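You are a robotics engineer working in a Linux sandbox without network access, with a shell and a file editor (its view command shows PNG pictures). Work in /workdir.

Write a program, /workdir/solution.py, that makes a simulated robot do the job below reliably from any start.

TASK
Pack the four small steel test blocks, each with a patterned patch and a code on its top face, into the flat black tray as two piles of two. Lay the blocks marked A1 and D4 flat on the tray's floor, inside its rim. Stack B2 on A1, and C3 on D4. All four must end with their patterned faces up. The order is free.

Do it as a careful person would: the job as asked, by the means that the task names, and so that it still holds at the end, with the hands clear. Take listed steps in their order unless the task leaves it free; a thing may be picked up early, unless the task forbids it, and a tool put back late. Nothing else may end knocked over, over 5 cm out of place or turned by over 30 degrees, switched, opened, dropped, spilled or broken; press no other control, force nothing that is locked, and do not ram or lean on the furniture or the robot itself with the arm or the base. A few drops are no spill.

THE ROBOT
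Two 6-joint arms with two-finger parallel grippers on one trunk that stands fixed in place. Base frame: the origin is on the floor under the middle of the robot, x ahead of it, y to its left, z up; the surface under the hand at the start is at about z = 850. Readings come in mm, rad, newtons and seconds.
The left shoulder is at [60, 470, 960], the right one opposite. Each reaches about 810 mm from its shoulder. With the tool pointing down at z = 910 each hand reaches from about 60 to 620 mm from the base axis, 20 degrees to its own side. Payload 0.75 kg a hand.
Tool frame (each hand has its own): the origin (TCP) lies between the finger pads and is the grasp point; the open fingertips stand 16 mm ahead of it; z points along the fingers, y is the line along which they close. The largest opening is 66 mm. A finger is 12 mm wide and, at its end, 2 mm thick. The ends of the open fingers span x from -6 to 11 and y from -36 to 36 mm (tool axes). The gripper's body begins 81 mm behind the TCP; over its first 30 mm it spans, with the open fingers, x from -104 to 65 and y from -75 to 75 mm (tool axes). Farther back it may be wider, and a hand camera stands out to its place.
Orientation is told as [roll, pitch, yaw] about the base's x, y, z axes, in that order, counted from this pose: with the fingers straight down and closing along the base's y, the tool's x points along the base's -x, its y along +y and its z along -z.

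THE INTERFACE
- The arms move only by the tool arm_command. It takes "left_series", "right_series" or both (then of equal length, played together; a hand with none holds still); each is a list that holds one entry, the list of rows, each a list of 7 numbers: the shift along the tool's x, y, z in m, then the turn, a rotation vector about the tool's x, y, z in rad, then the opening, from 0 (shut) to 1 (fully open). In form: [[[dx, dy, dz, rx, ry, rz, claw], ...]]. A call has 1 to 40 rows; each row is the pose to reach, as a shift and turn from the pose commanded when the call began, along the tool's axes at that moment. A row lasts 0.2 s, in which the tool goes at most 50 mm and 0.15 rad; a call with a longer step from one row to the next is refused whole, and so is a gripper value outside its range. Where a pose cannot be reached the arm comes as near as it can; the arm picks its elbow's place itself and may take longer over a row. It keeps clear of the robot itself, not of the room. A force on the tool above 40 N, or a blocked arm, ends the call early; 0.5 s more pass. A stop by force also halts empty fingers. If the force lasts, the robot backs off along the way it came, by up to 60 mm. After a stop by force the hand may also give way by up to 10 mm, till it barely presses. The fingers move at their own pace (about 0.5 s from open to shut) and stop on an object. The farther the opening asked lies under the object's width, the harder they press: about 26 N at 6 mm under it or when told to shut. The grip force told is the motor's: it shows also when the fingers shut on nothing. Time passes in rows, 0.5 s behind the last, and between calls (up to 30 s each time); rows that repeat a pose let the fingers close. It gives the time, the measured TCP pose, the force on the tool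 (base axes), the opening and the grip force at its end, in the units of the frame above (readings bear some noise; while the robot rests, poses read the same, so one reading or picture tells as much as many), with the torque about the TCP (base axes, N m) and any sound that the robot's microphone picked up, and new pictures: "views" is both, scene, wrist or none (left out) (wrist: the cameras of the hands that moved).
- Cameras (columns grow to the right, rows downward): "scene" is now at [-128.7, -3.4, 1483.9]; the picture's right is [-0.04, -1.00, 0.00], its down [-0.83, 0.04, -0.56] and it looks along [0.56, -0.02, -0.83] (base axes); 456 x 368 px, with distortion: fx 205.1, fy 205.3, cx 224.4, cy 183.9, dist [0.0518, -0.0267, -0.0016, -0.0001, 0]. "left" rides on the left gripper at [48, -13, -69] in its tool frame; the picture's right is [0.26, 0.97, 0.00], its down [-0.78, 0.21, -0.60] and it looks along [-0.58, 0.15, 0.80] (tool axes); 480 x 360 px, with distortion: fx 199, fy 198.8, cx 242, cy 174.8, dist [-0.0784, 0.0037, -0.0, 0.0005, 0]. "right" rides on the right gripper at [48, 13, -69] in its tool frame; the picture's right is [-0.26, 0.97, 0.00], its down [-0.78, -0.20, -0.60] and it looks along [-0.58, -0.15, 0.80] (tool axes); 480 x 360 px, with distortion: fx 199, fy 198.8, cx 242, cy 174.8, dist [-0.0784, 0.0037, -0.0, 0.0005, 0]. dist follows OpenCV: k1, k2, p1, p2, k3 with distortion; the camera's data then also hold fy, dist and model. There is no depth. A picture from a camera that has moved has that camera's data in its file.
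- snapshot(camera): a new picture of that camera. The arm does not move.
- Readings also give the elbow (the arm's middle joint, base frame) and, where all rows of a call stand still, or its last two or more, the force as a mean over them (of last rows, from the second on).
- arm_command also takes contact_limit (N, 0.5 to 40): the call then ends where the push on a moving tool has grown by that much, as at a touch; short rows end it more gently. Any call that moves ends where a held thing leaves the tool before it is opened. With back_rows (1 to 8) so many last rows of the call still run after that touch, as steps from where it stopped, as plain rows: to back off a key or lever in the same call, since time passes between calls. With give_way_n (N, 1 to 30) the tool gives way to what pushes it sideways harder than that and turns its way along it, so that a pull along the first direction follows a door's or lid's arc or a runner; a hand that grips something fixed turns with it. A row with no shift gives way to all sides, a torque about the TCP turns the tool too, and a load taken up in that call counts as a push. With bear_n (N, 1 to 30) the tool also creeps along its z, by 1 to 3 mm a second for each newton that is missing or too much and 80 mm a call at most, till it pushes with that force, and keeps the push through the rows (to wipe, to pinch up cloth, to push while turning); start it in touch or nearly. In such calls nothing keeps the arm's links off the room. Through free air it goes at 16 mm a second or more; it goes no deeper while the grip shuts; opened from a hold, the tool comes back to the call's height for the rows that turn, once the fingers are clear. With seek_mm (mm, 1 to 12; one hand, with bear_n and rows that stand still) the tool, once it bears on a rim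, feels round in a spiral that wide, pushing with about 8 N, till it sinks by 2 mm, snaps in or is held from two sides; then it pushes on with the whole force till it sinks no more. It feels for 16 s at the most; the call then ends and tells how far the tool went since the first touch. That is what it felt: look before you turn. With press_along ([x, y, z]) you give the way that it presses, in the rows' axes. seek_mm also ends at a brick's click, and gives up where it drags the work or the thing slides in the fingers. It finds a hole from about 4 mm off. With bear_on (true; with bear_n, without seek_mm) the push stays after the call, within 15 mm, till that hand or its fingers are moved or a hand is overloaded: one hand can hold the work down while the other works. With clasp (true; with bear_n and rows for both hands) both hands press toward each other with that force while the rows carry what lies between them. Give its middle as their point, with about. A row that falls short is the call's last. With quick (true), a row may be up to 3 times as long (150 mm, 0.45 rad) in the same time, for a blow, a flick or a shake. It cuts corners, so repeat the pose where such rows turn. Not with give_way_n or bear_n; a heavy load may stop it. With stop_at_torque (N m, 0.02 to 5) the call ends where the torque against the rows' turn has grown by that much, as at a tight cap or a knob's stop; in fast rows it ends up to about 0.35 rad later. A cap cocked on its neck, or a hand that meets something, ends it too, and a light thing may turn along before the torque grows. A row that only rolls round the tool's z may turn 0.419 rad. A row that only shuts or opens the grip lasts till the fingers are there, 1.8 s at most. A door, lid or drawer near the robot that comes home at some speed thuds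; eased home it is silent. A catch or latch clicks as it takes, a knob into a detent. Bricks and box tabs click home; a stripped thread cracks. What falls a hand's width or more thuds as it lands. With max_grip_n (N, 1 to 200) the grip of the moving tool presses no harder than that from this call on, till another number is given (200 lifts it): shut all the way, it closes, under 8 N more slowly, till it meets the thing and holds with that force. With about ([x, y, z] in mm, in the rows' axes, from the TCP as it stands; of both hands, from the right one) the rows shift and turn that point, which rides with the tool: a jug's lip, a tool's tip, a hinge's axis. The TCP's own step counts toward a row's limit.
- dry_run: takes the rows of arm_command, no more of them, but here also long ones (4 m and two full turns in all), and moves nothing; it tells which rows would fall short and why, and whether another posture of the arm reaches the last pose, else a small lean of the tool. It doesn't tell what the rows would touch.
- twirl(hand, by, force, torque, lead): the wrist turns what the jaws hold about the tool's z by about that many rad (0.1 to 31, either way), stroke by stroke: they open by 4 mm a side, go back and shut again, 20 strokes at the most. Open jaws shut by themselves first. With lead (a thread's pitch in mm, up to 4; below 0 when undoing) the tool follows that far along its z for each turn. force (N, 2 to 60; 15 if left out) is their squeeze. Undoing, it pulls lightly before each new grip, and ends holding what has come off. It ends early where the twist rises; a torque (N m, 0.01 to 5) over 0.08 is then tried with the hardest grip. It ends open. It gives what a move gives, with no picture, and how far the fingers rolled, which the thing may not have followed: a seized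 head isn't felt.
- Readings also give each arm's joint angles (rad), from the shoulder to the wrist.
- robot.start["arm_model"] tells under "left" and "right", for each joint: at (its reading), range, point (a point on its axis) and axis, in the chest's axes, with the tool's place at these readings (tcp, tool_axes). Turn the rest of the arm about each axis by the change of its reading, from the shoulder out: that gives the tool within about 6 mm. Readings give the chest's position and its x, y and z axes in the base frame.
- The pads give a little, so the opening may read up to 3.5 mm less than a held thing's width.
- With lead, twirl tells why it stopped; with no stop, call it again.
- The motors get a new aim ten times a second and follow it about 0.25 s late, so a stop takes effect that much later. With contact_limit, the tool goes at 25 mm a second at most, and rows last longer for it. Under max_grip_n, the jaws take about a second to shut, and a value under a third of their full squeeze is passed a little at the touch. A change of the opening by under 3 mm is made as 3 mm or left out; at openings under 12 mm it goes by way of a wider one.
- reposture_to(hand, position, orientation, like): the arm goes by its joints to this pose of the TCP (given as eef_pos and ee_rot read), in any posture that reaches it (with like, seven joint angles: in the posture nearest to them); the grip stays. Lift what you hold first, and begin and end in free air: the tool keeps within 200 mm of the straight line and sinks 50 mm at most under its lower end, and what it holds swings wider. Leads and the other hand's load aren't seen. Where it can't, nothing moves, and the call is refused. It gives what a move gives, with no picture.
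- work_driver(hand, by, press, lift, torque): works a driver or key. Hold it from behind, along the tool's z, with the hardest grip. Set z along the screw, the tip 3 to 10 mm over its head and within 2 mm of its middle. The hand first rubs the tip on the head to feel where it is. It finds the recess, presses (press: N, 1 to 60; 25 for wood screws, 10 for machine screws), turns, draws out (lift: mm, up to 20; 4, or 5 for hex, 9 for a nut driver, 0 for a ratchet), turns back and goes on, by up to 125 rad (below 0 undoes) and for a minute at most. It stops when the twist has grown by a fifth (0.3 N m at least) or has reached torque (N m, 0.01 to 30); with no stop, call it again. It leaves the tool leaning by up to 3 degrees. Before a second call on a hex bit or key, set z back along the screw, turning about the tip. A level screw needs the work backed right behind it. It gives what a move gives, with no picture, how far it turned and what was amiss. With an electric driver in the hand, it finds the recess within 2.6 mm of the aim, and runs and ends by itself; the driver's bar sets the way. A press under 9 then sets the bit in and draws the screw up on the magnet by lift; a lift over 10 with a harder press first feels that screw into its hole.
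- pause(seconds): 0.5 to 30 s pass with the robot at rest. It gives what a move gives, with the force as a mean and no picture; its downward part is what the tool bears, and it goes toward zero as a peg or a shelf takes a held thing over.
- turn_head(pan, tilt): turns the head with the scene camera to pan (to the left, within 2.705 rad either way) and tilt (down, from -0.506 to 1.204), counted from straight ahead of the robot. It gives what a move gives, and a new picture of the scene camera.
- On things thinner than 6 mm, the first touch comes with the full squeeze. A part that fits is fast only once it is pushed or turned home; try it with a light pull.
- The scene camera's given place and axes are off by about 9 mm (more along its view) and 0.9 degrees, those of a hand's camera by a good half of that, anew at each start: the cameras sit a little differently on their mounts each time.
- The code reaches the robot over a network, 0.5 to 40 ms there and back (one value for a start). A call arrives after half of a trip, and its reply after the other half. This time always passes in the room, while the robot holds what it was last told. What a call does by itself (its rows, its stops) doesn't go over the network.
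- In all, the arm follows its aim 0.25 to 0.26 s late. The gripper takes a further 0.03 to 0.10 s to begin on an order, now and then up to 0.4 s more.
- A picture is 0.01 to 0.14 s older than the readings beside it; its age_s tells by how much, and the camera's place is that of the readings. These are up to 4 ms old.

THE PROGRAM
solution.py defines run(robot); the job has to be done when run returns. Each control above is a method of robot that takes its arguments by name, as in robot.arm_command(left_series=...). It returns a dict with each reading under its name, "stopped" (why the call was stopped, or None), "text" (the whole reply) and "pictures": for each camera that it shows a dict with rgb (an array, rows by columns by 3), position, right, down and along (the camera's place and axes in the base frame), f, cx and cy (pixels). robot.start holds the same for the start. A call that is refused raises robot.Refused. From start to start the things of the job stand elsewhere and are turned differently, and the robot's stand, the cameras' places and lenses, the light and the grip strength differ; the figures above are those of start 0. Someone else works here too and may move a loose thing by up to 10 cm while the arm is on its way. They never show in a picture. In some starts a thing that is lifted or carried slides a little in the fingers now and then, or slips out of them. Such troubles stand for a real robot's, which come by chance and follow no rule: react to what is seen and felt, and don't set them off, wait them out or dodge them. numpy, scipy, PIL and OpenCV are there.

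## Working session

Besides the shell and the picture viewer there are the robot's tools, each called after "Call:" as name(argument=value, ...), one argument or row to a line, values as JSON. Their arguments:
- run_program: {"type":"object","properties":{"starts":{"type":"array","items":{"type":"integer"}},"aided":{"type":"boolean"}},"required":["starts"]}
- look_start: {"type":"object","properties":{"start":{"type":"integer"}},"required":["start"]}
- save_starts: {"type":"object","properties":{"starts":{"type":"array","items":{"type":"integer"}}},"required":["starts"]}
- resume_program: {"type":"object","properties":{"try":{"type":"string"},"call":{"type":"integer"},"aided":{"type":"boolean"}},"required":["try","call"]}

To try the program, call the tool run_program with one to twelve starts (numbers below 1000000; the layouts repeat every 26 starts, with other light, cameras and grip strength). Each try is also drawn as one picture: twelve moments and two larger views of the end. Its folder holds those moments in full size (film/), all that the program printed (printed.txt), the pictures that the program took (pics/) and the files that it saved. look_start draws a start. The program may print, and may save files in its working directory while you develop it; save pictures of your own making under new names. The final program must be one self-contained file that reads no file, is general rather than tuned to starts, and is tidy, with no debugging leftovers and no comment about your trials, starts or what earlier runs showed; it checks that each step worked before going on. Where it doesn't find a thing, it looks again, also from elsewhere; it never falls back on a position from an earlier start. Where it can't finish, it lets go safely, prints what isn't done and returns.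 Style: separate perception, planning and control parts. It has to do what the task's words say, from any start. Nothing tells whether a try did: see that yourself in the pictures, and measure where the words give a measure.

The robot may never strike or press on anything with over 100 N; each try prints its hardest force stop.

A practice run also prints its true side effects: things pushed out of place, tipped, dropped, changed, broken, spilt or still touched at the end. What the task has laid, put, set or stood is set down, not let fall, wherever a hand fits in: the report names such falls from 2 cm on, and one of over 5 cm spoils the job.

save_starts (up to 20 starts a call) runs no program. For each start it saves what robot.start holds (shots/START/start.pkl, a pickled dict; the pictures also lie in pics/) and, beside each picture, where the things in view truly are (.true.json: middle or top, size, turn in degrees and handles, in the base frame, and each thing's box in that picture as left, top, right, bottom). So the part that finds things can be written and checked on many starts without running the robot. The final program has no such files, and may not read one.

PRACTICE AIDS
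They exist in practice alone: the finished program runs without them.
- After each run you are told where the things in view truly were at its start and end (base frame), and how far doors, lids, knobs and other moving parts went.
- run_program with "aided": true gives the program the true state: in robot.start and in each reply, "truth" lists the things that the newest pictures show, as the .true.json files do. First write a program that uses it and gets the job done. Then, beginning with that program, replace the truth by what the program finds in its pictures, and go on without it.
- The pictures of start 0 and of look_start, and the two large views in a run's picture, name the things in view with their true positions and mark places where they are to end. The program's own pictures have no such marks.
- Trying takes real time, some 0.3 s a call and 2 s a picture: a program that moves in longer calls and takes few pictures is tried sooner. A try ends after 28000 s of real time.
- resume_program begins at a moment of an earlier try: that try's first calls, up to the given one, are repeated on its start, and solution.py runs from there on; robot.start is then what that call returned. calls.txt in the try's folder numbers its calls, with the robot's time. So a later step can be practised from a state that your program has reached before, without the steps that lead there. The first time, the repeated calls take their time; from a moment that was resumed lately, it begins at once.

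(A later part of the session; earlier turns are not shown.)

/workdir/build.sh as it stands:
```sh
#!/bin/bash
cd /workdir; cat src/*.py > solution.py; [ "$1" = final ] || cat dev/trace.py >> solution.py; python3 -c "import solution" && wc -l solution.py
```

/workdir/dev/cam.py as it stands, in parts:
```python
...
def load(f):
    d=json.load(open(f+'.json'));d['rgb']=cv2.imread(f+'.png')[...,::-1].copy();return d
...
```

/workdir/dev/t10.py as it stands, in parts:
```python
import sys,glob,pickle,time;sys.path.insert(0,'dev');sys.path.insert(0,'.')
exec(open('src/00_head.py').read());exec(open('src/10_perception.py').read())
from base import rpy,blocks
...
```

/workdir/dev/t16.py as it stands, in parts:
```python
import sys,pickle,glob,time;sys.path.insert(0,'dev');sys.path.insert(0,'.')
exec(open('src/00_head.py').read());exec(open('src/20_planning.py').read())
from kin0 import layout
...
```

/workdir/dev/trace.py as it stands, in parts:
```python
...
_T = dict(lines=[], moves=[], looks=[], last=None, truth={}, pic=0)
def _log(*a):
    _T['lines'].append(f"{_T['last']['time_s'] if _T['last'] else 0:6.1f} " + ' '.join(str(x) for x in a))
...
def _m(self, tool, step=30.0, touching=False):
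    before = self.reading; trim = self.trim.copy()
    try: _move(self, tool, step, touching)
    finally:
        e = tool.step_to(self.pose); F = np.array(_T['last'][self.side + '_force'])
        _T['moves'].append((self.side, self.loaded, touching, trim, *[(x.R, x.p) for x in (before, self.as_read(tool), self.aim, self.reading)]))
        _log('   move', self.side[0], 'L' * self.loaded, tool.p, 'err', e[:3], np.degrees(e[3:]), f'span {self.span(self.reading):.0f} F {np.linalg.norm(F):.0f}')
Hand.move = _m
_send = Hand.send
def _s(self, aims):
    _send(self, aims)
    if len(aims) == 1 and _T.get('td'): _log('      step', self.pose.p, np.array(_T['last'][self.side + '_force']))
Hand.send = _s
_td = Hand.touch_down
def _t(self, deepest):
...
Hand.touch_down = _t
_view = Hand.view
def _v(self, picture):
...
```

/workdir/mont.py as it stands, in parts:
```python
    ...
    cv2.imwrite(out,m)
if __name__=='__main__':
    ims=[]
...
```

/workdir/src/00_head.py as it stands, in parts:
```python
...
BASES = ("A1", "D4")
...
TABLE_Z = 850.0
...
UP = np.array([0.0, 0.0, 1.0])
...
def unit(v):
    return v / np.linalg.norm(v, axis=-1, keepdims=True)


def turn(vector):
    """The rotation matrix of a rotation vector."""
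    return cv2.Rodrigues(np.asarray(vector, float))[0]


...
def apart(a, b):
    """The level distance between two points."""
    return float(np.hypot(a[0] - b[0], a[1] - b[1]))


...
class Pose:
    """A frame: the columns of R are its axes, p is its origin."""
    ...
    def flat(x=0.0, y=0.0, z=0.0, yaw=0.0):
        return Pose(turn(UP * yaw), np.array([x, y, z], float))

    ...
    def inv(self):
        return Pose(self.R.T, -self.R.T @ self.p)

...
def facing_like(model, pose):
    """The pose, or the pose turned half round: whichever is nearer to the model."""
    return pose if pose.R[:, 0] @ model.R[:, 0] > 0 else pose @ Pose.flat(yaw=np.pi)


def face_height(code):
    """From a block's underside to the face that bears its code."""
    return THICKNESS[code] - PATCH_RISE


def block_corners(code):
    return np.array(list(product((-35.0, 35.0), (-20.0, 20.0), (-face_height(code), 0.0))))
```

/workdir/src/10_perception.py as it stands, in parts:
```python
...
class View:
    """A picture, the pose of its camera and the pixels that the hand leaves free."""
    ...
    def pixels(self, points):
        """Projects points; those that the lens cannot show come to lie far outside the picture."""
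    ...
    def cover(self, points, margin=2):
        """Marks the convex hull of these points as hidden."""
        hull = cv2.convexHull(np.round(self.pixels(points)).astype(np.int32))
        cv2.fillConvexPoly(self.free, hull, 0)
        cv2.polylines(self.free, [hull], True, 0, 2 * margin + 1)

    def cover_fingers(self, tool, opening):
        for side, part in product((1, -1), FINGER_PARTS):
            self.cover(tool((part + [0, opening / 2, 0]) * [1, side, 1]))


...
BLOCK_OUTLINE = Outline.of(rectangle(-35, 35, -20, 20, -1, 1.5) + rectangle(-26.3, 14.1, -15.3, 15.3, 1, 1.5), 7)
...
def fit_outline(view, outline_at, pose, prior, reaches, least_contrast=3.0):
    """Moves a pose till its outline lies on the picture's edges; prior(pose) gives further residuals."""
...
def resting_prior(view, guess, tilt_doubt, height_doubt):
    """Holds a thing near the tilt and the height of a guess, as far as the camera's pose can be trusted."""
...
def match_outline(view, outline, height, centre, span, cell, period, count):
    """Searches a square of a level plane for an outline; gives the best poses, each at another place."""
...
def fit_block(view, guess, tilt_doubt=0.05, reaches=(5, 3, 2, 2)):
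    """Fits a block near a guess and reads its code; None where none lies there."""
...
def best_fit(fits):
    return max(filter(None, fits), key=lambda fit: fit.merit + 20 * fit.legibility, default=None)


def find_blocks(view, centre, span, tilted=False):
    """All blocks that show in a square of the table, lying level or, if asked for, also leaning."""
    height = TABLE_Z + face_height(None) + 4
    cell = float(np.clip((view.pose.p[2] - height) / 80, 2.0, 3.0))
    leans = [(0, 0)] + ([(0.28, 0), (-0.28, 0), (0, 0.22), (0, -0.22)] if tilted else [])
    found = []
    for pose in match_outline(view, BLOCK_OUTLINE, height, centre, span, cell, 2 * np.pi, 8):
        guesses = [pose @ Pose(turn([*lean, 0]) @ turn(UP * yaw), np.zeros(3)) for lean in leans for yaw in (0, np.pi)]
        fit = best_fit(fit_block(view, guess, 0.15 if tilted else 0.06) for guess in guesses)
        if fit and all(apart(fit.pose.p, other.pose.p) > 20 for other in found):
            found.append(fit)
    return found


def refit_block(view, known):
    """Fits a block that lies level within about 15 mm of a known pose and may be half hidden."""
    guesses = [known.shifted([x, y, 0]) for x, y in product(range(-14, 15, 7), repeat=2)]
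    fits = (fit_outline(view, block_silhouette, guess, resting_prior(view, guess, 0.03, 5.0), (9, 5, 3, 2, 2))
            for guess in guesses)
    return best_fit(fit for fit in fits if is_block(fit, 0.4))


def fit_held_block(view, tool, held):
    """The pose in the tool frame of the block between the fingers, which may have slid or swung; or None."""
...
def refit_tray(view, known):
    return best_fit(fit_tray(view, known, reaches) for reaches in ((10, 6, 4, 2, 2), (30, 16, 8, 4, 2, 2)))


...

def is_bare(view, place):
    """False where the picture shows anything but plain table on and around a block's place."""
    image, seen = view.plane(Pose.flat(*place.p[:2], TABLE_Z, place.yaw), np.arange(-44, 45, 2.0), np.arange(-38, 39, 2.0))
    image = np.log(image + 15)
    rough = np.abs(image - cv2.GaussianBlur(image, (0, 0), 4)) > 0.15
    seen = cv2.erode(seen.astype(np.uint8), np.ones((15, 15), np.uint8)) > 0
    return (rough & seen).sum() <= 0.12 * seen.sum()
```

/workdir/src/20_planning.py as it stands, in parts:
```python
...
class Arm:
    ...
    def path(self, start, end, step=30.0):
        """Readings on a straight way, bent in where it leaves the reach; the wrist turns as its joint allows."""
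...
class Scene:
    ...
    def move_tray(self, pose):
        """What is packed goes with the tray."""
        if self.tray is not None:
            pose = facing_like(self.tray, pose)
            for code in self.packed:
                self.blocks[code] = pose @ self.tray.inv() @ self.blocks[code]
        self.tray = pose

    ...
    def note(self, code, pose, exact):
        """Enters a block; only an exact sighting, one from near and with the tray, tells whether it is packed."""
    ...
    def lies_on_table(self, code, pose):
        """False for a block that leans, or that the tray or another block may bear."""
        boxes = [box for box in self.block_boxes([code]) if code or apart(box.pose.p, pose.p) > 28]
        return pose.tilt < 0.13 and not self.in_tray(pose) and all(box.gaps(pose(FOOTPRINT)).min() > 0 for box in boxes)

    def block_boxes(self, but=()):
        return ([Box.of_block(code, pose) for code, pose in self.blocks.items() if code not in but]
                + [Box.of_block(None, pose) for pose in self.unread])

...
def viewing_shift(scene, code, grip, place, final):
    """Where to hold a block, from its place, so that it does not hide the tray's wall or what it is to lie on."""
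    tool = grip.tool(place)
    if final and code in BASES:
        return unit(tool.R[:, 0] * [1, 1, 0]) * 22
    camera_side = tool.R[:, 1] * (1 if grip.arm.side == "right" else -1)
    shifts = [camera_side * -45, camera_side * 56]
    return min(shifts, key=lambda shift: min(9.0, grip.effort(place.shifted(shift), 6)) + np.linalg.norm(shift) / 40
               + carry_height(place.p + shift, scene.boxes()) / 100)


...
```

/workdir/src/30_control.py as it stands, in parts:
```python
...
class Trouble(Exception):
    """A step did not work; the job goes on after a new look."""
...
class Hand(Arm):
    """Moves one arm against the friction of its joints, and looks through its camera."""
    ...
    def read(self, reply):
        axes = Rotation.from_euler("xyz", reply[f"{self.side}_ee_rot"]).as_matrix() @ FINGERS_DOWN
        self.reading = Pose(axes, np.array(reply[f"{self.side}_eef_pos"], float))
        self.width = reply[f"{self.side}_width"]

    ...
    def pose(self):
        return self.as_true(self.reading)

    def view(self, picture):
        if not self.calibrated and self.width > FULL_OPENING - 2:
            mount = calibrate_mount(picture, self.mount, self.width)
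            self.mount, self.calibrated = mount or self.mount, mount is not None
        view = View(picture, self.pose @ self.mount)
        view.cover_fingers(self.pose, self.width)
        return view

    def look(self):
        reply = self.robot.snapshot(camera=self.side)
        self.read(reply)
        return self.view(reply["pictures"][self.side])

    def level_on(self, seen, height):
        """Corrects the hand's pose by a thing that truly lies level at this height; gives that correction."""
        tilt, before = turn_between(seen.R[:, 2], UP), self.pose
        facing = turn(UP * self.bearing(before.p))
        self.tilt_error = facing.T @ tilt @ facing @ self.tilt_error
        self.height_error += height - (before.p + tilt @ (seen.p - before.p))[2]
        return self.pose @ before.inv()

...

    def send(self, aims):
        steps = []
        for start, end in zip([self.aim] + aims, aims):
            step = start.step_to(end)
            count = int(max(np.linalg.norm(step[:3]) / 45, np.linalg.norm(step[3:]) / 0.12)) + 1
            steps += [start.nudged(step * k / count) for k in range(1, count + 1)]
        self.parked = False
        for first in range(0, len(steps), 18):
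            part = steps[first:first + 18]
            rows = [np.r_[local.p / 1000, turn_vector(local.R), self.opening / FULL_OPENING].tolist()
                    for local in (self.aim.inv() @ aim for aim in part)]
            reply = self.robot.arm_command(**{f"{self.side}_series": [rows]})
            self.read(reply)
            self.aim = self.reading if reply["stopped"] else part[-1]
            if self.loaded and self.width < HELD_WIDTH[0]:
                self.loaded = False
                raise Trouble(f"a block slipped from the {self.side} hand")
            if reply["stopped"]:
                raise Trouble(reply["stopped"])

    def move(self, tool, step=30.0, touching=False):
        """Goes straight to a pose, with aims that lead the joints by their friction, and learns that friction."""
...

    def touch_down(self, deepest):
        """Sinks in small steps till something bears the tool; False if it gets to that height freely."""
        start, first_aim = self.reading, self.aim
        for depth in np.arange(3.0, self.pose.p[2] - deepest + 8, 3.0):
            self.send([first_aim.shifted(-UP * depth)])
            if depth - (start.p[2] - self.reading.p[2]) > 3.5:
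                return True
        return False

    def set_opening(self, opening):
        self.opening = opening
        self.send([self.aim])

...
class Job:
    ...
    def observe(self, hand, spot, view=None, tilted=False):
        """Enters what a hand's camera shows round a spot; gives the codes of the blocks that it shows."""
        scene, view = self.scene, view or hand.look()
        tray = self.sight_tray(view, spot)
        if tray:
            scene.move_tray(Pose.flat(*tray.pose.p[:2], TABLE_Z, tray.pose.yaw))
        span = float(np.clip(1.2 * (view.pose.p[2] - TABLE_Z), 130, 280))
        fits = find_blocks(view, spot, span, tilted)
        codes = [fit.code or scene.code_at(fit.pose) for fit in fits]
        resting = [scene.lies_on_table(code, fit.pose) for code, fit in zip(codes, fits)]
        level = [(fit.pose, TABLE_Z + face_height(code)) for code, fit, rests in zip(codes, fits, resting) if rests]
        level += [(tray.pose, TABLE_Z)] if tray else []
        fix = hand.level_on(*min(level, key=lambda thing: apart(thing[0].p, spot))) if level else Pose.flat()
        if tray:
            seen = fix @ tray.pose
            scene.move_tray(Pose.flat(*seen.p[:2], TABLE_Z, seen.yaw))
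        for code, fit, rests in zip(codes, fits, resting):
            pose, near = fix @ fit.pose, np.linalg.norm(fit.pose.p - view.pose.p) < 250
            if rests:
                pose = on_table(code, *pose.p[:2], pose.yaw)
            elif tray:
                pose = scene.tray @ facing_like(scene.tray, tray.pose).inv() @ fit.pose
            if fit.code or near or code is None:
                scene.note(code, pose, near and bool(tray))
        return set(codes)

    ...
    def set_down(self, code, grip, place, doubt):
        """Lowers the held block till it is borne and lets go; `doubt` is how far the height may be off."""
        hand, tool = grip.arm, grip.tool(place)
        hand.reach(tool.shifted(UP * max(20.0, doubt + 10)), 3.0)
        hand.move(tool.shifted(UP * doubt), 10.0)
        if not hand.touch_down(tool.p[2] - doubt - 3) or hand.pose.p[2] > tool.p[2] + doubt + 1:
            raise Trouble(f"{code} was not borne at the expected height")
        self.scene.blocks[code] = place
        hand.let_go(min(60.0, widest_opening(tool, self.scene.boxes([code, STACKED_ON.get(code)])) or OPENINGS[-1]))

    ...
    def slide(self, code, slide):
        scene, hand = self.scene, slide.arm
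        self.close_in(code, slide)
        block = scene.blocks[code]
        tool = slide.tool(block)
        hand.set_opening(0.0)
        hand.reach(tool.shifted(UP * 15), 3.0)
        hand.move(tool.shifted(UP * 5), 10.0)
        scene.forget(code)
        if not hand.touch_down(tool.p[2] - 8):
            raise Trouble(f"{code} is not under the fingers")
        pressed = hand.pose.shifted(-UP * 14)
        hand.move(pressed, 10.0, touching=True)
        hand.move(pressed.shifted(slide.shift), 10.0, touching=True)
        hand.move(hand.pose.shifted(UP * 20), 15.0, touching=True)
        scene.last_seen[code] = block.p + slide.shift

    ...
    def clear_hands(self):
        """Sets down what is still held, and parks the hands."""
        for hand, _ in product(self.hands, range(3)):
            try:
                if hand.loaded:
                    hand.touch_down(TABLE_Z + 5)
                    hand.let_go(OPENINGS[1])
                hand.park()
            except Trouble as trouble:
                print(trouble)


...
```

Call:
run_program(
  starts=[3],
  aided=true,
)

```text
start 3: the program ran to its end; ended at 11 s after 4 calls; force stops 0; side effects: none; picture: runs/006_start3/film.png
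truly, at the start (base frame, mm): clad test coupon middle [298.0, -11.0, 857.0], turned -115.0 degrees; nozzle tray top [329.0, -165.0, 853.0], turned 1.0 degrees; clad test coupon middle [474.0, -197.0, 858.0], turned -49.0 degrees; clad test coupon middle [487.0, -39.0, 858.0], turned 75.0 degrees; clad test coupon middle [565.0, -312.0, 857.0], turned 25.0 degrees; nozzle tray middle [329.0, -165.0, 857.0], turned 3.0 degrees; black strap clamp middle [656.0, 60.0, 871.0], turned -86.0 degrees; dusting brush middle [728.0, -32.0, 858.0], turned 0.0 degrees; 22 mm spanner middle [735.0, 148.0, 856.0], turned 0.0 degrees
truly, at the end (base frame, mm): clad test coupon middle [298.0, -11.0, 857.0], turned -115.0 degrees; nozzle tray top [329.0, -165.0, 853.0], turned 1.0 degrees; clad test coupon middle [474.0, -197.0, 858.0], turned -49.0 degrees; clad test coupon middle [487.0, -39.0, 858.0], turned 75.0 degrees; clad test coupon middle [565.0, -312.0, 857.0], turned 25.0 degrees; safety goggles middle [560.0, 470.0, 887.0], turned -80.0 degrees; nozzle tray middle [329.0, -165.0, 857.0], turned 3.0 degrees; wire brush middle [670.0, 400.0, 870.0], turned -87.0 degrees
solution.py", line 1093, in observe
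    scene, view = self.scene, view or hand.look()
                                      ~~~~~~~~~^^
  File "solution.py", line 961, in look
    self.read(reply)
    ~~~~~~~~~^^^^^^^
  File "solution.py", line 1375, in _r
    _T['last'] = reply; _truth(reply); _read(self, reply)
                                       ~~~~~^^^^^^^^^^^^^
  File "solution.py", line 943, in read
    axes = Rotation.from_euler("xyz", reply[f"{self.side}_ee_rot"]).as_matrix() @ FINGERS_DOWN
                                      ~~~~~^^^^^^^^^^^^^^^^^^^^^^^
KeyError: 'right_ee_rot'
```

```bash
cd /workdir; python3 - <<'E'
s=open('src/30_control.py').read()
s=s.replace('''        reply = self.robot.snapshot(camera=self.side)
        self.read(reply)
        return self.view(reply["pictures"][self.side])
''','''        return self.view(self.send([self.aim], views="wrist")["pictures"][self.side])
''')
s=s.replace("def send(self, aims):","def send(self, aims, **options):").replace('''_series": [rows]})''','''_series": [rows]}, **options)''')
s=s.replace('''                raise Trouble(reply["stopped"])
''','''                raise Trouble(reply["stopped"])
        return reply
''')
open('src/30_control.py','w').write(s)
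s=open('dev/trace.py').read()
s=s.replace('''def _s(self, aims):
    _send(self, aims)
''','''def _s(self, aims, **k):
    b = self.reading; r = _send(self, aims, **k)
    if k and np.linalg.norm(b.p - self.reading.p) > 0.5: _log('      crept', self.reading.p - b.p)
''').replace('''_force']))
Hand.send''','''_force']))
    return r
Hand.send''')
open('dev/trace.py','w').write(s)
E
./build.sh
```

```text
1443 solution.py
```

Call:
run_program(
  starts=[3],
  aided=true,
)

```text
start 3: the program ran to its end; ended at 125 s after 95 calls; force stops 0; side effects: none; picture: runs/007_start3/film.png
truly, at the start (base frame, mm): clad test coupon middle [298.0, -11.0, 857.0], turned -115.0 degrees; nozzle tray top [329.0, -165.0, 853.0], turned 1.0 degrees; clad test coupon middle [474.0, -197.0, 858.0], turned -49.0 degrees; clad test coupon middle [487.0, -39.0, 858.0], turned 75.0 degrees; clad test coupon middle [565.0, -312.0, 857.0], turned 25.0 degrees; nozzle tray middle [329.0, -165.0, 857.0], turned 3.0 degrees; black strap clamp middle [656.0, 60.0, 871.0], turned -86.0 degrees; dusting brush middle [728.0, -32.0, 858.0], turned 0.0 degrees; 22 mm spanner middle [735.0, 148.0, 856.0], turned 0.0 degrees
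truly, at the end (base frame, mm): clad test coupon middle [290.0, -165.0, 861.0], turned -86.0 degrees; nozzle tray top [330.0, -164.0, 853.0], turned 1.0 degrees; clad test coupon middle [370.0, -160.0, 862.0], turned 93.0 degrees; clad test coupon middle [290.0, -163.0, 876.0], turned 93.0 degrees; clad test coupon middle [369.0, -156.0, 878.0], turned 93.0 degrees; safety goggles middle [560.0, 470.0, 887.0], turned -80.0 degrees; nozzle tray middle [330.0, -164.0, 857.0], turned 3.0 degrees; wire brush middle [670.0, 400.0, 870.0], turned -87.0 degrees
122s Done: B2 lies on A1 and C3 on D4, in the tray.
```

```bash
cd /workdir; cut -c1-150 runs/007_start3/trace.txt | sed -n 1,135p
```

```text
   0.0   look 1 l [ 354.1   14.4 1015.2] 
   0.0     tray None [ 327.5 -161.   848.1] y1.6 t1.0 view 0.56 agr 1.00 ([329.0, -165.0, 857.0], 3.0, 0)
   0.0     block None [496.2 -38.2 854.9] y74.0 t2.1 view 0.85 agr 0.83 
   0.0     block A1 [300.   -5.5 860.5] y63.3 t0.6 view 0.77 agr 1.00 ([298.0, -11.0, 857.0], -115.0, 0)
   0.0     level by [-0.   2.1] 14.1 now [-1.7  1.1 -0. ] 14.1
   0.0   look 2 r [ 364.6 -365.2 1130.6] 
   0.0     tray None [ 320.5 -156.2  853.4] y0.9 t0.9 view 0.50 agr 1.00 ([329.0, -165.0, 857.0], 3.0, 0)
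   0.0     block None [ 558.7 -310.1  849.7] y-156.0 t0.4 view 1.00 agr 1.00 
   0.0     block D4 [ 470.6 -187.8  854.4] y129.0 t2.6 view 0.67 agr 0.97 ([474.0, -197.0, 858.0], -49.0, 0)
   0.0     level by [-0.3  0.2] 15.3 now [-0.2  0.3 -0. ] 15.3
   4.7    move l  [ 300.  470. 1060.] err [-2.6 -1.5 -1.1] [-0.6  0.3 -0.2] span 369 F 11
   7.3    move r  [477.7 -50.9 952.2] err [ 0.4  0.3 -1.3] [-0.3  0.2  0.1] span 579 F 27
   8.0       crept [ 0.8  1.1 -0.2]
   8.0   look 3 r [478.9 -49.5 950.7] 
   8.0     block B2 [485.3 -43.9 877.2] y-106.5 t3.4 view 1.00 agr 1.00 ([487.0, -39.0, 858.0], 75.0, 0)
  11.1    move r  [ 557.7 -311.6  954. ] err [ 0.6  1.3 -1.3] [0.1 0.1 0.1] span 552 F 21
  11.8       crept [ 0.3 -0.3  0.3]
  11.8   look 4 r [ 558.6 -310.6  953. ] 
  11.8     block C3 [ 562.5 -312.7  875.5] y-156.7 t2.1 view 1.00 agr 1.00 ([565.0, -312.0, 857.0], 25.0, 0)
  11.8 TAKE D4 right lean 0 [ 469.6 -189.4  865.5] y128.9 t0.0
  15.9    move r  [ 471.8 -192.   958.9] err [ 0.9 -1.5 -3.9] [-0.4  0.2  0.2] span 529 F 25
  16.6   look 5 r [ 472.4 -193.4  954.9] 
  16.6     tray None [ 321.8 -170.1  852.7] y1.2 t1.3 view 0.38 agr 1.00 ([329.0, -165.0, 857.0], 3.0, 0)
  16.6     block D4 [ 470.6 -200.5  878.2] y128.8 t1.8 view 1.00 agr 0.96 ([474.0, -197.0, 858.0], -49.0, 0)
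  16.6     block C3 [ 557.3 -319.2  872.1] y-155.9 t0.8 view 1.00 agr 0.83 ([565.0, -312.0, 857.0], 25.0, 0)
  16.6     level by [-1.2 -1.4] -12.8 now [-2.  -0.2 -0. ] 2.4
  18.6    move r  [ 474.6 -204.6  898.9] err [0.3 0.  0.1] [-0.2  0.1  0.2] span 513 F 7
  19.3       crept [ 0.2 -0.4 -0.7]
  19.3   look 6 r [ 475.1 -205.   898.3] 
  19.3     tray None [ 328.2 -165.   851.1] y0.7 t0.6 view 0.21 agr 1.00 ([329.0, -165.0, 857.0], 3.0, 0)
  19.3     block D4 [ 474.  -201.4  866. ] y128.8 t1.6 view 1.00 agr 0.94 ([474.0, -197.0, 858.0], -49.0, 0)
  19.3     block C3 [ 559.4 -319.   865.7] y-156.3 t0.9 view 1.00 agr 0.83 ([565.0, -312.0, 857.0], 25.0, 0)
  19.3     level by [ 1.6 -0.4] -0.6 now [-0.9 -1.4 -0. ] 1.8
  20.7    move r  [ 476.3 -203.1  878.9] err [ 1.3 -0.4  0.5] [ 0.1 -0.4 -0.4] span 513 F 17
  21.4    move r  [ 476.3 -203.1  868.9] err [-0.4  1.1  0.2] [-0.1 -0.2 -0.2] span 511 F 15
  22.9   taken [ 475.4 -202.   869.2] 39.7 33.3 ([474.0, -197.0, 859.0], -49.0, 0)
  22.9 LINEUP D4 final [ 359.5 -157.1  868.5] y-89.1 t0.0
  24.0    move r L [ 475.4 -202.   900.9] err [-0.   0.1 -1.4] [ 0.2  0.1 -0.3] span 518 F 14
  29.9    move r L [ 359.8 -175.8  900.9] err [ 0.2 -0.7 -1.7] [-0.   0.1 -0.1] span 447 F 21
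  30.6   look 7 r [ 359.8 -176.5  899.3] 
  30.6     held (array([-2.1, -0.2, -1. ]), array([0.5, 0.8, 0.4]))
  30.6     tray None [ 328.9 -167.3  851. ] y0.2 t0.5 view 0.50 agr 1.00 ([329.0, -165.0, 857.0], 3.0, 0)
  30.6     level by [-0.5 -0.1] -0.9 now [-1.2 -1.1 -0. ] 0.9
  32.7    move r L [ 369.  -188.3  900. ] err [ 0.3 -0.2 -0.3] [-0.3 -0.2  0.1] span 444 F 21
  33.5       crept [ 0.1 -0.5 -0.7]
  33.5   look 8 r [ 369.4 -189.   899. ] 
  33.5     held (array([-0.1,  0.1,  0. ]), array([1.2, 0.1, 0. ]))
  34.4    move r L [ 369.1 -188.4  900. ] err [ 0.2 -0.   1.3] [ 0.3 -0.3  0.1] span 446 F 18
  35.1   look 9 r [ 369.5 -188.2  901. ] 
  35.1     held (array([ 0. , -0.1, -0.1]), array([-1.1, -0.1, -0.1]))
  35.1     tray None [ 329.6 -166.   850.6] y0.2 t0.2 view 0.29 agr 1.00 ([329.0, -165.0, 857.0], 3.0, 0)
  35.1     level by [-0.1 -0.1] -0.5 now [-1.4 -1.1 -0. ] 0.4
  35.1 SET D4 [ 369.7 -166.   868.5] y-89.8 t0.0 tool [ 369.5 -164.9  870.9]
  36.1    move r L [ 369.5 -164.9  890.9] err [2.  0.2 0.8] [-0.1 -0.3 -0.1] span 458 F 16
  37.1    move r L [ 369.5 -164.9  875.9] err [-0.9  0.9  0.3] [-0.1  0.   0.1] span 453 F 4
  37.8       step [ 368.7 -163.5  873. ] [1.1 1.2 3.9]
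  38.5       step [ 369.4 -163.   871.6] [5.  2.9 8.8]
  39.2       step [ 369.5 -162.9  871.5] [ 2.9  2.6 13.9]
  42.0    move r  [ 370.1 -163.5  907. ] err [-0.3 -2.  -1.7] [-0.7 -0.  -0.2] span 462 F 9
  43.1    move r  [ 370.4 -164.7  982. ] err [ 0.3 -0.7  0. ] [ 0.1 -0.1 -0.1] span 490 F 8
  43.8       crept [-0.3 -0.1  0.6]
  43.8   look 10 r [ 370.4 -165.5  982.6] 
  43.8     tray None [ 326.7 -167.2  851. ] y0.7 t0.8 view 0.77 agr 1.00 ([329.0, -165.0, 857.0], 3.0, 0)
  43.8     block D4 [ 367.6 -163.8  869.5] y-88.9 t1.0 view 1.00 agr 1.00 ([369.0, -160.0, 862.0], 93.0, 0)
  43.8     block None [302.1 -13.6 865.5] y63.1 t1.2 view 0.75 agr 0.94 
  43.8     level by [ 0.3 -0.7] -0.5 now [-1.7 -1.8 -0. ] -0.0
  43.8 PLACED D4 True off [-2.8  0.7  0.5] y0.4 t1.5 ([369.0, -160.0, 862.0], 93.0, 0)
  43.8 TAKE A1 right lean 5 [294.5  -5.5 862.5] y63.3 t0.0
  46.8    move r  [292.1 -10.4 959.2] err [ 0.8 -0.7 -1.5] [-0.6 -0.1 -0.1] span 542 F 22
  47.5       crept [0.3 0.5 0.4]
  47.5   look 11 r [293.2 -10.6 958.2] 
  47.5     tray None [ 323.  -171.4  849.7] y1.0 t0.1 view 0.23 agr 1.00 ([329.0, -165.0, 857.0], 3.0, 0)
  47.5     block A1 [299.7 -16.2 860.5] y62.7 t0.2 view 1.00 agr 1.00 ([298.0, -11.0, 857.0], -115.0, 0)
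  47.5     block B2 [495.8 -51.9 856.3] y-106.3 t0.6 view 0.58 agr 0.86 ([487.0, -39.0, 858.0], 75.0, 0)
  47.5     level by [-0.2  0.2] 2.0 now [-1.6 -1.6 -0. ] 2.0
  49.9    move r  [299.2 -16.8 899.5] err [ 0.8 -0.7 -1. ] [-0.2  0.1  0.2] span 519 F 7
  50.6       crept [-0.1 -0.4 -0.6]
  50.6   look 12 r [299.9 -17.9 897.9] 
  50.6     block A1 [300.  -16.4 863. ] y62.2 t1.0 view 1.00 agr 0.94 ([298.0, -11.0, 857.0], -115.0, 0)
  50.6     level by [-1.  -0.4] -0.5 now [-2.4 -0.9 -0. ] 1.5
  52.0    move r  [300.9 -15.7 879.5] err [ 0.9 -1.1 -0.6] [-0.2 -0.2  0.1] span 513 F 6
  52.7    move r  [301.3 -14.9 869.6] err [-0.5 -0.4  0.1] [-0.1  0.2 -0.3] span 512 F 11
  54.1   taken [303.3 -16.3 869.4] 39.7 33.2 ([300.0, -12.0, 857.0], -116.0, 0)
  54.1 LINEUP A1 final [ 288.4 -167.   865.5] y90.7 t0.0
  55.4    move r L [303.3 -16.3 908.1] err [-0.5  0.9 -0.2] [ 0.2  0.5 -0.2] span 522 F 11
  57.1    move r L [ 288.6 -186.7  908.1] err [1.5 1.7 1.3] [ 0.5 -0.3 -0.4] span 384 F 17
  57.9       crept [-0.6 -1.  -0.1]
  57.9   look 13 r [ 289.5 -186.   909.3] 
  57.9     held (array([-0.9, -0.2, -0.9]), array([ 0.8, -0. ,  0.1]))
  57.9     tray None [ 329.3 -171.2  851.3] y0.2 t0.8 view 0.54 agr 0.96 ([329.0, -165.0, 857.0], 3.0, 0)
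  57.9     level by [0.7 0.4] -1.2 now [-1.7 -1.2 -0. ] 0.3
  57.9 SET A1 [ 288.9 -170.7  865.5] y90.2 t0.0 tool [ 288.7 -169.2  871.6]
  58.9    move r L [ 288.7 -169.2  891.6] err [ 1.3 -1.1  1.7] [ 0.1 -0.8 -0.1] span 392 F 14
  59.8    move r L [ 288.7 -169.2  876.6] err [ 0.1 -0.6 -0.8] [-0.4  0.   0.4] span 389 F 5
  60.5       step [ 289.  -169.1  872.9] [1.7 2.2 5.5]
  61.3       step [ 289.3 -168.6  871.9] [ 1.6  0.6 12.3]
  62.0       step [ 289.7 -168.2  871.9] [ 0.2 -0.5 16.6]
  64.8    move r  [ 290.8 -171.7  907.2] err [ 1.9 -2.1 -0.1] [-0.5 -0.4 -0.3] span 397 F 10
  65.9    move r  [ 291.1 -177.9  981.9] err [-0.3  0.4 -0.2] [ 0.1  0.  -0.5] span 426 F 8
  66.6       crept [0.3 0.1 1.2]
  66.6   look 14 r [ 291.1 -177.4  982.9] 
  66.6     tray None [ 327.6 -170.2  849.4] y0.7 t0.6 view 0.92 agr 1.00 ([329.0, -165.0, 857.0], 3.0, 0)
  66.6     block D4 [ 369.1 -166.8  868.1] y-89.0 t0.7 view 0.96 agr 1.00 ([369.0, -160.0, 862.0], 93.0, 0)
  66.6     block A1 [ 288.4 -169.4  866.2] y91.3 t0.3 view 1.00 agr 1.00 ([289.0, -166.0, 861.0], -86.0, 0)
  66.6     level by [ 0.4 -0.4] 0.3 now [-1.7 -1.8 -0. ] 0.6
  66.6 PLACED A1 True off [ 1.2 -0.7  1. ] y0.7 t0.9 ([289.0, -166.0, 861.0], -86.0, 0)
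  66.6 TAKE C3 right lean 5 [ 559.6 -318.1  863.5] y-156.3 t0.0
  70.6    move r  [ 554.6 -320.3  959.2] err [-0.6 -0.9 -1.1] [-0.3  0.2 -0.1] span 543 F 21
  71.3       crept [ 0.9 -0.2  0.3]
  71.3   look 15 r [ 554.9 -321.4  958.5] 
  71.3     block C3 [ 566.1 -313.2  861.5] y-156.5 t1.1 view 1.00 agr 0.94 ([565.0, -312.0, 857.0], 25.0, 0)
  71.3     level by [-0.5  1. ] 2.3 now [-1.9 -0.8 -0. ] 2.9
  73.5    move r  [ 564.2 -314.2  899.5] err [-0.6  1.4 -1.1] [0.  0.3 0.2] span 531 F 8
  74.3   look 16 r [ 563.6 -312.7  898. ] 
  74.3     block C3 [ 565.4 -314.1  864. ] y-156.9 t1.0 view 1.00 agr 1.00 ([565.0, -312.0, 857.0], 25.0, 0)
  74.3     level by [-0.8 -0.5] -0.5 now [-2.9 -0.9 -0. ] 2.4
  75.5    move r  [ 567.  -314.1  879.5] err [-0.   0.2 -1.3] [0.1 0.1 0. ] span 529 F 6
  76.2    move r  [ 567.8 -313.7  869.6] err [-0.  -0.1  0.8] [ 0.   0.1 -0.1] span 529 F 9
  77.7   taken [ 569.2 -316.5  869.5] 39.7 33.1 ([566.0, -315.0, 858.0], 25.0, 0)
  77.7 LINEUP C3 final [ 369.9 -165.9  884. ] y-89.0 t0.0
  79.0    move r L [ 569.2 -316.5  907.5] err [1.7 1.6 2. ] [ 0.2 -0.4  0. ] span 539 F 12
  81.9    move r L [ 414.9 -162.8  907.5] err [-1.3  0.1 -0.7] [-0.  -0.1 -0. ] span 483 F 22
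  82.6       crept [-0.9  0.1  0.7]
  82.6   look 17 r [ 412.7 -162.6  907.6] 
  82.6     held (array([-0.3, -0.3, -0.9]), array([-0. ,  0. , -0.2]))
  82.6     base None [ 369.1 -162.2  871.4] y-89.5 t0.5 view 0.44 agr 1.00
  82.6     level by [0.4 0.3] -2.7 now [-2.4 -0.9 -0. ] -0.3
  82.6 SET C3 [ 368.9 -162.   884. ] y-89.5 t0.0 tool [ 368.6 -159.9  889.2]
  84.5    move r L [ 368.6 -159.9  909.2] err [ 2.2  0.5 -0. ] [ 0.1 -0.5  0.4] span 454 F 20
  85.4    move r L [ 368.6 -159.9  894.2] err [-0.7  2.   1.5] [ 0.4 -0.3 -0. ] span 449 F 3
  86.2       step [ 368.1 -158.1  892.6] [ 2.  -0.2  3. ]
  86.9       step [ 367.8 -158.1  889.5] [ 0.9 -0.1  4. ]
  87.6       step [ 368.2 -158.   888.8] [3.1 2.  9. ]
  88.3       step [ 368.5 -157.6  888.5] [ 4.7  4.1 16.5]
  91.1    move r  [ 368.5 -161.3  923.9] err [-0.5 -1.2 -1.8] [-0.1 -0.1 -0.1] span 453 F 9
```

View /workdir/runs/007_start3/film.png

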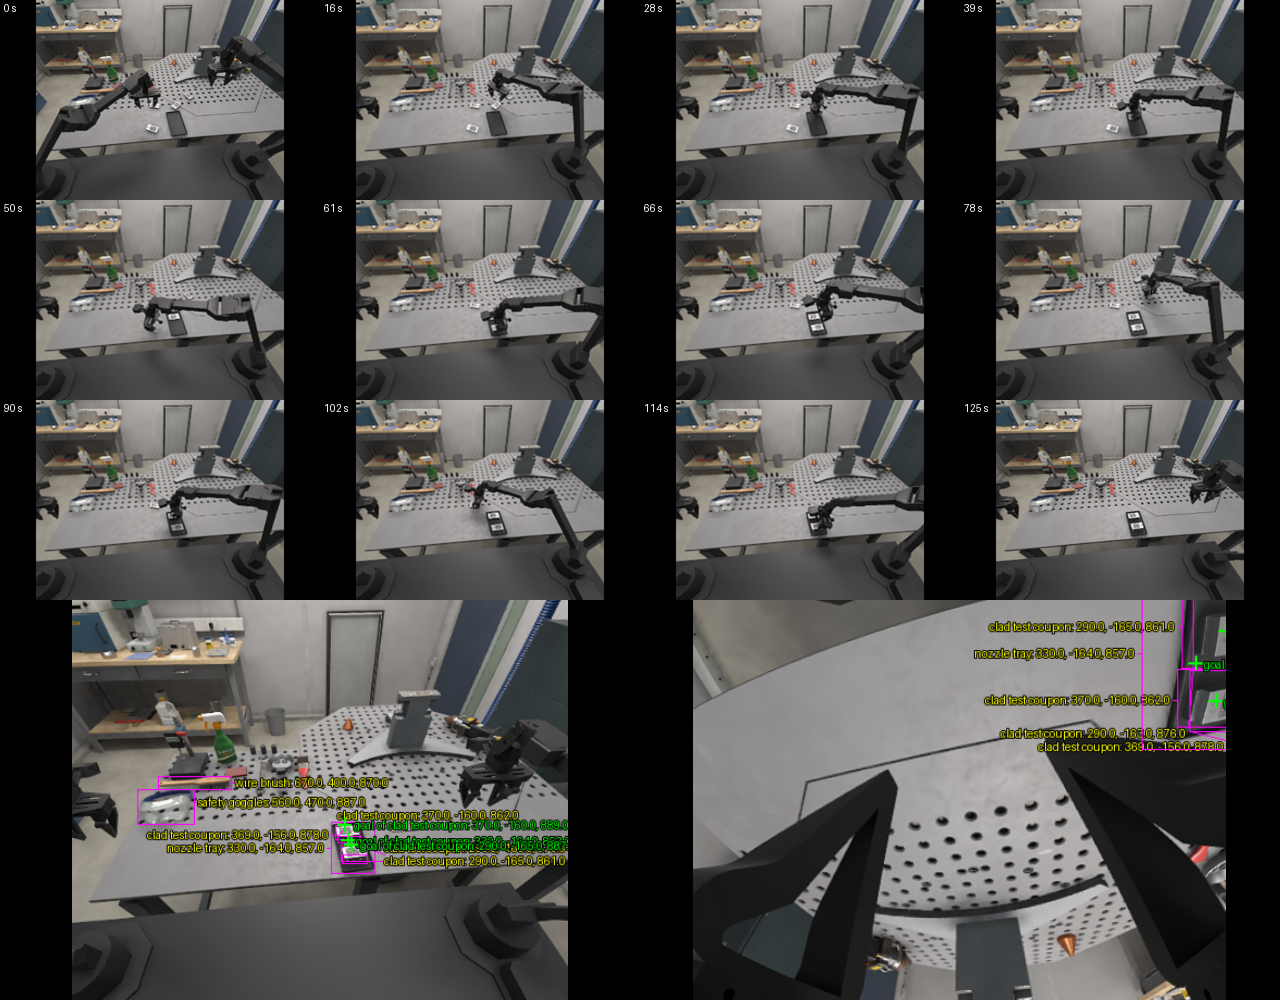

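```bash
cd /workdir; cat > dev/lk.py <<'E'
"""python3 dev/lk.py RUNDIR n n ... : montage of looks with refitted outlines"""
import sys,pickle;sys.path.insert(0,'/workdir')
for f in('00_head','10_perception','20_planning'): exec(open(f'/workdir/src/{f}.py').read())
np.set_printoptions(precision=1,suppress=True,linewidth=170)
_C={}
def looks(d):
    if d not in _C: _C[d]=pickle.load(open(f'/workdir/runs/{d}/trace.pkl','rb'))['looks']
    return _C[d]
def view_of(L):
    tool=Pose(*L['pose']);v=View(L['picture'],tool@Pose(*L['mount']));v.cover_fingers(tool,L['width']);return v,tool
def draw(im,v,f,sil):
    O=sil(v,f.pose)
    for u,m,iv in zip(v.pixels(f.pose(O.middle)),f.matched,f.in_view):
        if np.abs(u).max()<2000: cv2.circle(im,tuple(np.round(u).astype(int)),1,(0,255,0) if m else (0,0,255) if iv else (255,128,0),-1)
def render(d,n):
    L=looks(d)[n-1];v,tool=view_of(L);im=L['picture']['rgb'][...,::-1].copy()
    if 'held' in L:
        h=fit_held_block(v,tool,Pose(*L['held']))
        f=fit_outline(v,block_silhouette,tool@(h or Pose(*L['held'])),lambda p:np.zeros(1),(2,));draw(im,v,f,block_silhouette);v.cover(f.pose(block_corners(None)))
    else:
        for f in find_blocks(v,tool.p+tool.R[:,2]*(tool.p[2]-865)/-tool.R[2,2],float(np.clip(1.2*(v.pose.p[2]-TABLE_Z),130,280))): draw(im,v,f,block_silhouette)
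    if 'base' in L:
        k=Pose(*L['base']);f=refit_block(v,k) or fit_outline(v,block_silhouette,k,resting_prior(v,k,.03,5),(5,3,2));draw(im,v,f,block_silhouette)
    if 'tray' in L:
        k=Pose(*L['tray']);f=refit_tray(v,k) or fit_outline(v,tray_silhouette,k,resting_prior(v,k,.03,5),(10,6,4,2,2),6.);draw(im,v,f,tray_silhouette)
    im[v.free==0,0]=np.minimum(im[v.free==0,0].astype(int)+35,255)
    cv2.putText(im,f'{d} #{n}',(4,352),0,0.5,(0,255,255));return im
if __name__=='__main__':
    ims=[]
    for a in sys.argv[1:]:
        if '_' in a: d=a
        else: ims.append(render(d,int(a)))
    c=2 if len(ims) in(2,4) else min(3,len(ims))
    while len(ims)%c: ims.append(ims[0]*0)
    cv2.imwrite('/workdir/view/a.png',np.vstack([np.hstack(ims[i:i+c]) for i in range(0,len(ims),c)]))
E
python3 dev/lk.py 007_start3 6 7 8 13 14 17
```

```text
(no output)
```

View /workdir/view/a.png

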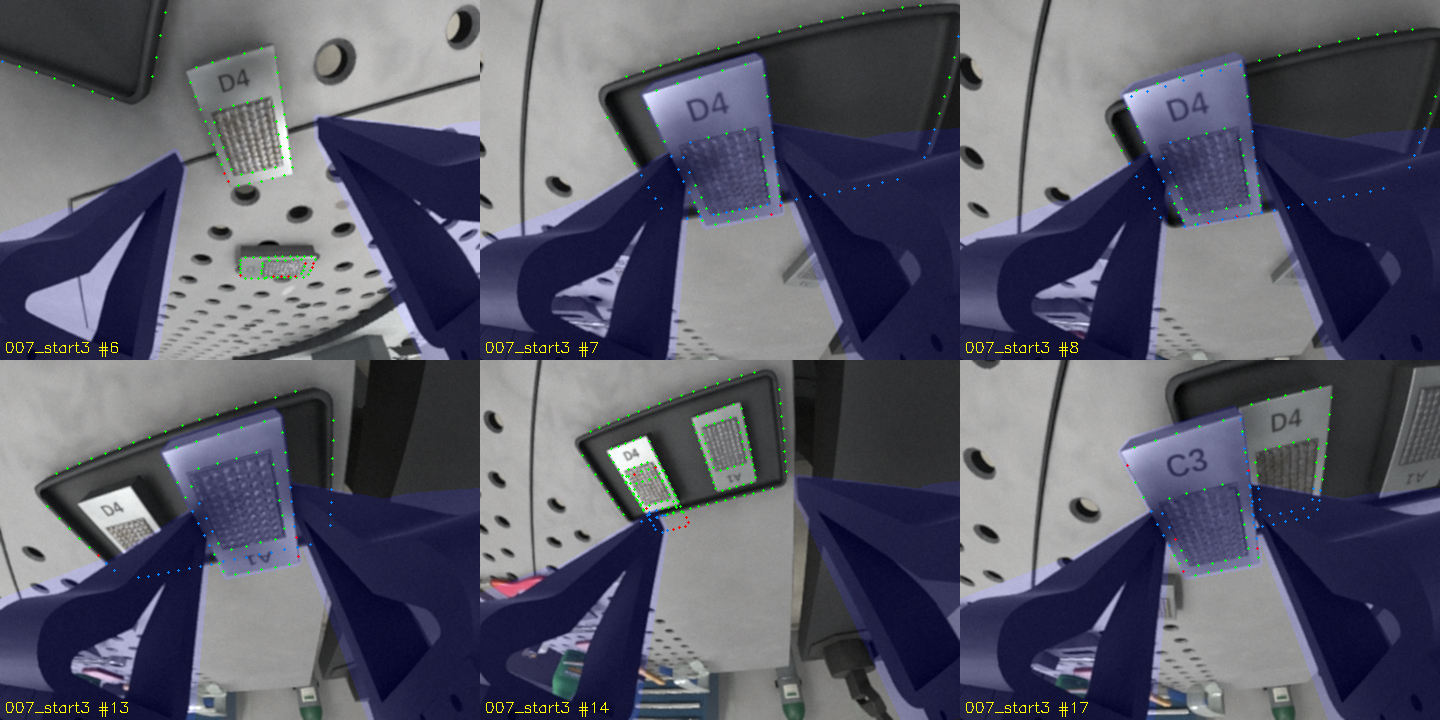

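```bash
cd /workdir; cat > dev/ed.py <<'E'
def ed(path,*pairs):
    s=open('/workdir/'+path).read()
    for a,b in zip(pairs[::2],pairs[1::2]):
        assert s.count(a)==1,(s.count(a),a)
        s=s.replace(a,b)
    open('/workdir/'+path,'w').write(s)
def between(path,a,b,new):
    s=open('/workdir/'+path).read();i=s.index(a);j=s.index(b,i) if b else len(s)
    open('/workdir/'+path,'w').write(s[:i]+new+s[j:])
P,N,C,H='src/10_perception.py','src/20_planning.py','src/30_control.py','src/00_head.py'
E
PYTHONPATH=dev python3 - <<'E'
from ed import *
between(P,'''    found = []
    for pose in match_outline(view, BLOCK''','def refit_block','''    fits = []
    for pose in match_outline(view, BLOCK_OUTLINE, height, centre, span, cell, 2 * np.pi, 8):
        guesses = [pose @ Pose(turn([*lean, 0]) @ turn(UP * yaw), np.zeros(3)) for lean in leans for yaw in (0, np.pi)]
        fits += [fit_block(view, guess, 0.15 if tilted else 0.06) for guess in guesses]
    found = []
    while best := best_fit(fits):
        found.append(best)
        fits = [fit for fit in fits if fit and apart(fit.pose.p, best.pose.p) > 36]
    return found


''')
ed(N,'''        boxes = [box for box in self.block_boxes([code]) if code or apart(box.pose.p, pose.p) > 28]
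''','''        boxes = [box for box in self.block_boxes([code]) if apart(box.pose.p, pose.p) > 28 or pose.p[2] > box.top + 8]
''','''    tool = grip.tool(place)
    if final and code in BASES:
        return unit(tool.R[:, 0] * [1, 1, 0]) * 22
    camera_side = tool.R[:, 1] * (1 if grip.arm.side == "right" else -1)
''','''    tool = grip.tool(place)
    camera_side = tool.R[:, 1] * (1 if grip.arm.side == "right" else -1)
    if final and code in BASES:
        return unit(tool.R[:, 0] * [1, 1, 0]) * (10 + 20 * tool.tilt) + 8 * camera_side
''')
between(C,'    def touch_down','    def set_opening','''    def touch_down(self, tool, deepest):
        """Sinks in small steps toward a pose till something bears the tool; False if it gets too deep freely."""
        for height in np.arange(self.pose.p[2] - 3, deepest - 6, -3.0):
            self.move(Pose(tool.R, np.r_[tool.p[:2], height]), touching=True)
            if self.pose.p[2] > height + 3.5:
                return True
        return False

''')
ed(C,"hand.touch_down(tool.p[2] - doubt - 3)","hand.touch_down(tool, tool.p[2] - doubt - 3)","hand.touch_down(tool.p[2] - 8)","hand.touch_down(tool, tool.p[2] - 8)","hand.touch_down(TABLE_Z + 5)","hand.touch_down(hand.pose, TABLE_Z + 5)")
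between(C,'        level = [(fit.pose','        return set(codes)','''        nears = [np.linalg.norm(fit.pose.p - view.pose.p) < 250 for fit in fits]
        level = [(fit.pose, TABLE_Z + face_height(code))
                 for code, fit, rests, near in zip(codes, fits, resting, nears) if rests and near]
        level += [(tray.pose, TABLE_Z)] if tray else []
        fix = hand.level_on(*min(level, key=lambda thing: apart(thing[0].p, spot))) if level else Pose.flat()
        eye = fix(view.pose.p)
        if tray:
            scene.move_tray(brought_to(TABLE_Z, fix @ tray.pose, eye))
        for code, fit, rests, near in zip(codes, fits, resting, nears):
            pose = fix @ fit.pose
            if rests:
                pose = brought_to(TABLE_Z + face_height(code), pose, eye)
            elif tray:
                pose = scene.tray @ facing_like(scene.tray, tray.pose).inv() @ fit.pose
            if fit.code or near or code is None:
                scene.note(code, pose, near and bool(tray))
''')
ed(P,'''def is_bare(''','''def brought_to(height, pose, eye):
    """A thing's pose laid level, and moved along the line of sight to the height at which it must lie."""
    return Pose.flat(*(eye + (pose.p - eye) * (eye[2] - height) / (eye[2] - pose.p[2])), pose.yaw)


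def is_bare(''')
between('dev/trace.py','_td = Hand.touch_down','_view = Hand.view','')
ed('dev/trace.py',"""    if len(aims) == 1 and _T.get('td'): _log('      step', self.pose.p, np.array(_T['last'][self.side + '_force']))
""","","""    if k and np.linalg.norm(b.p - self.reading.p) > 0.5:""","""    if k and np.linalg.norm(b.p - self.reading.p) > 2:""","F {np.linalg.norm(F):.0f}')","F {np.linalg.norm(F):.0f} Fz {F[2]:.0f}')")
E
./build.sh
```

```text
1444 solution.py
```

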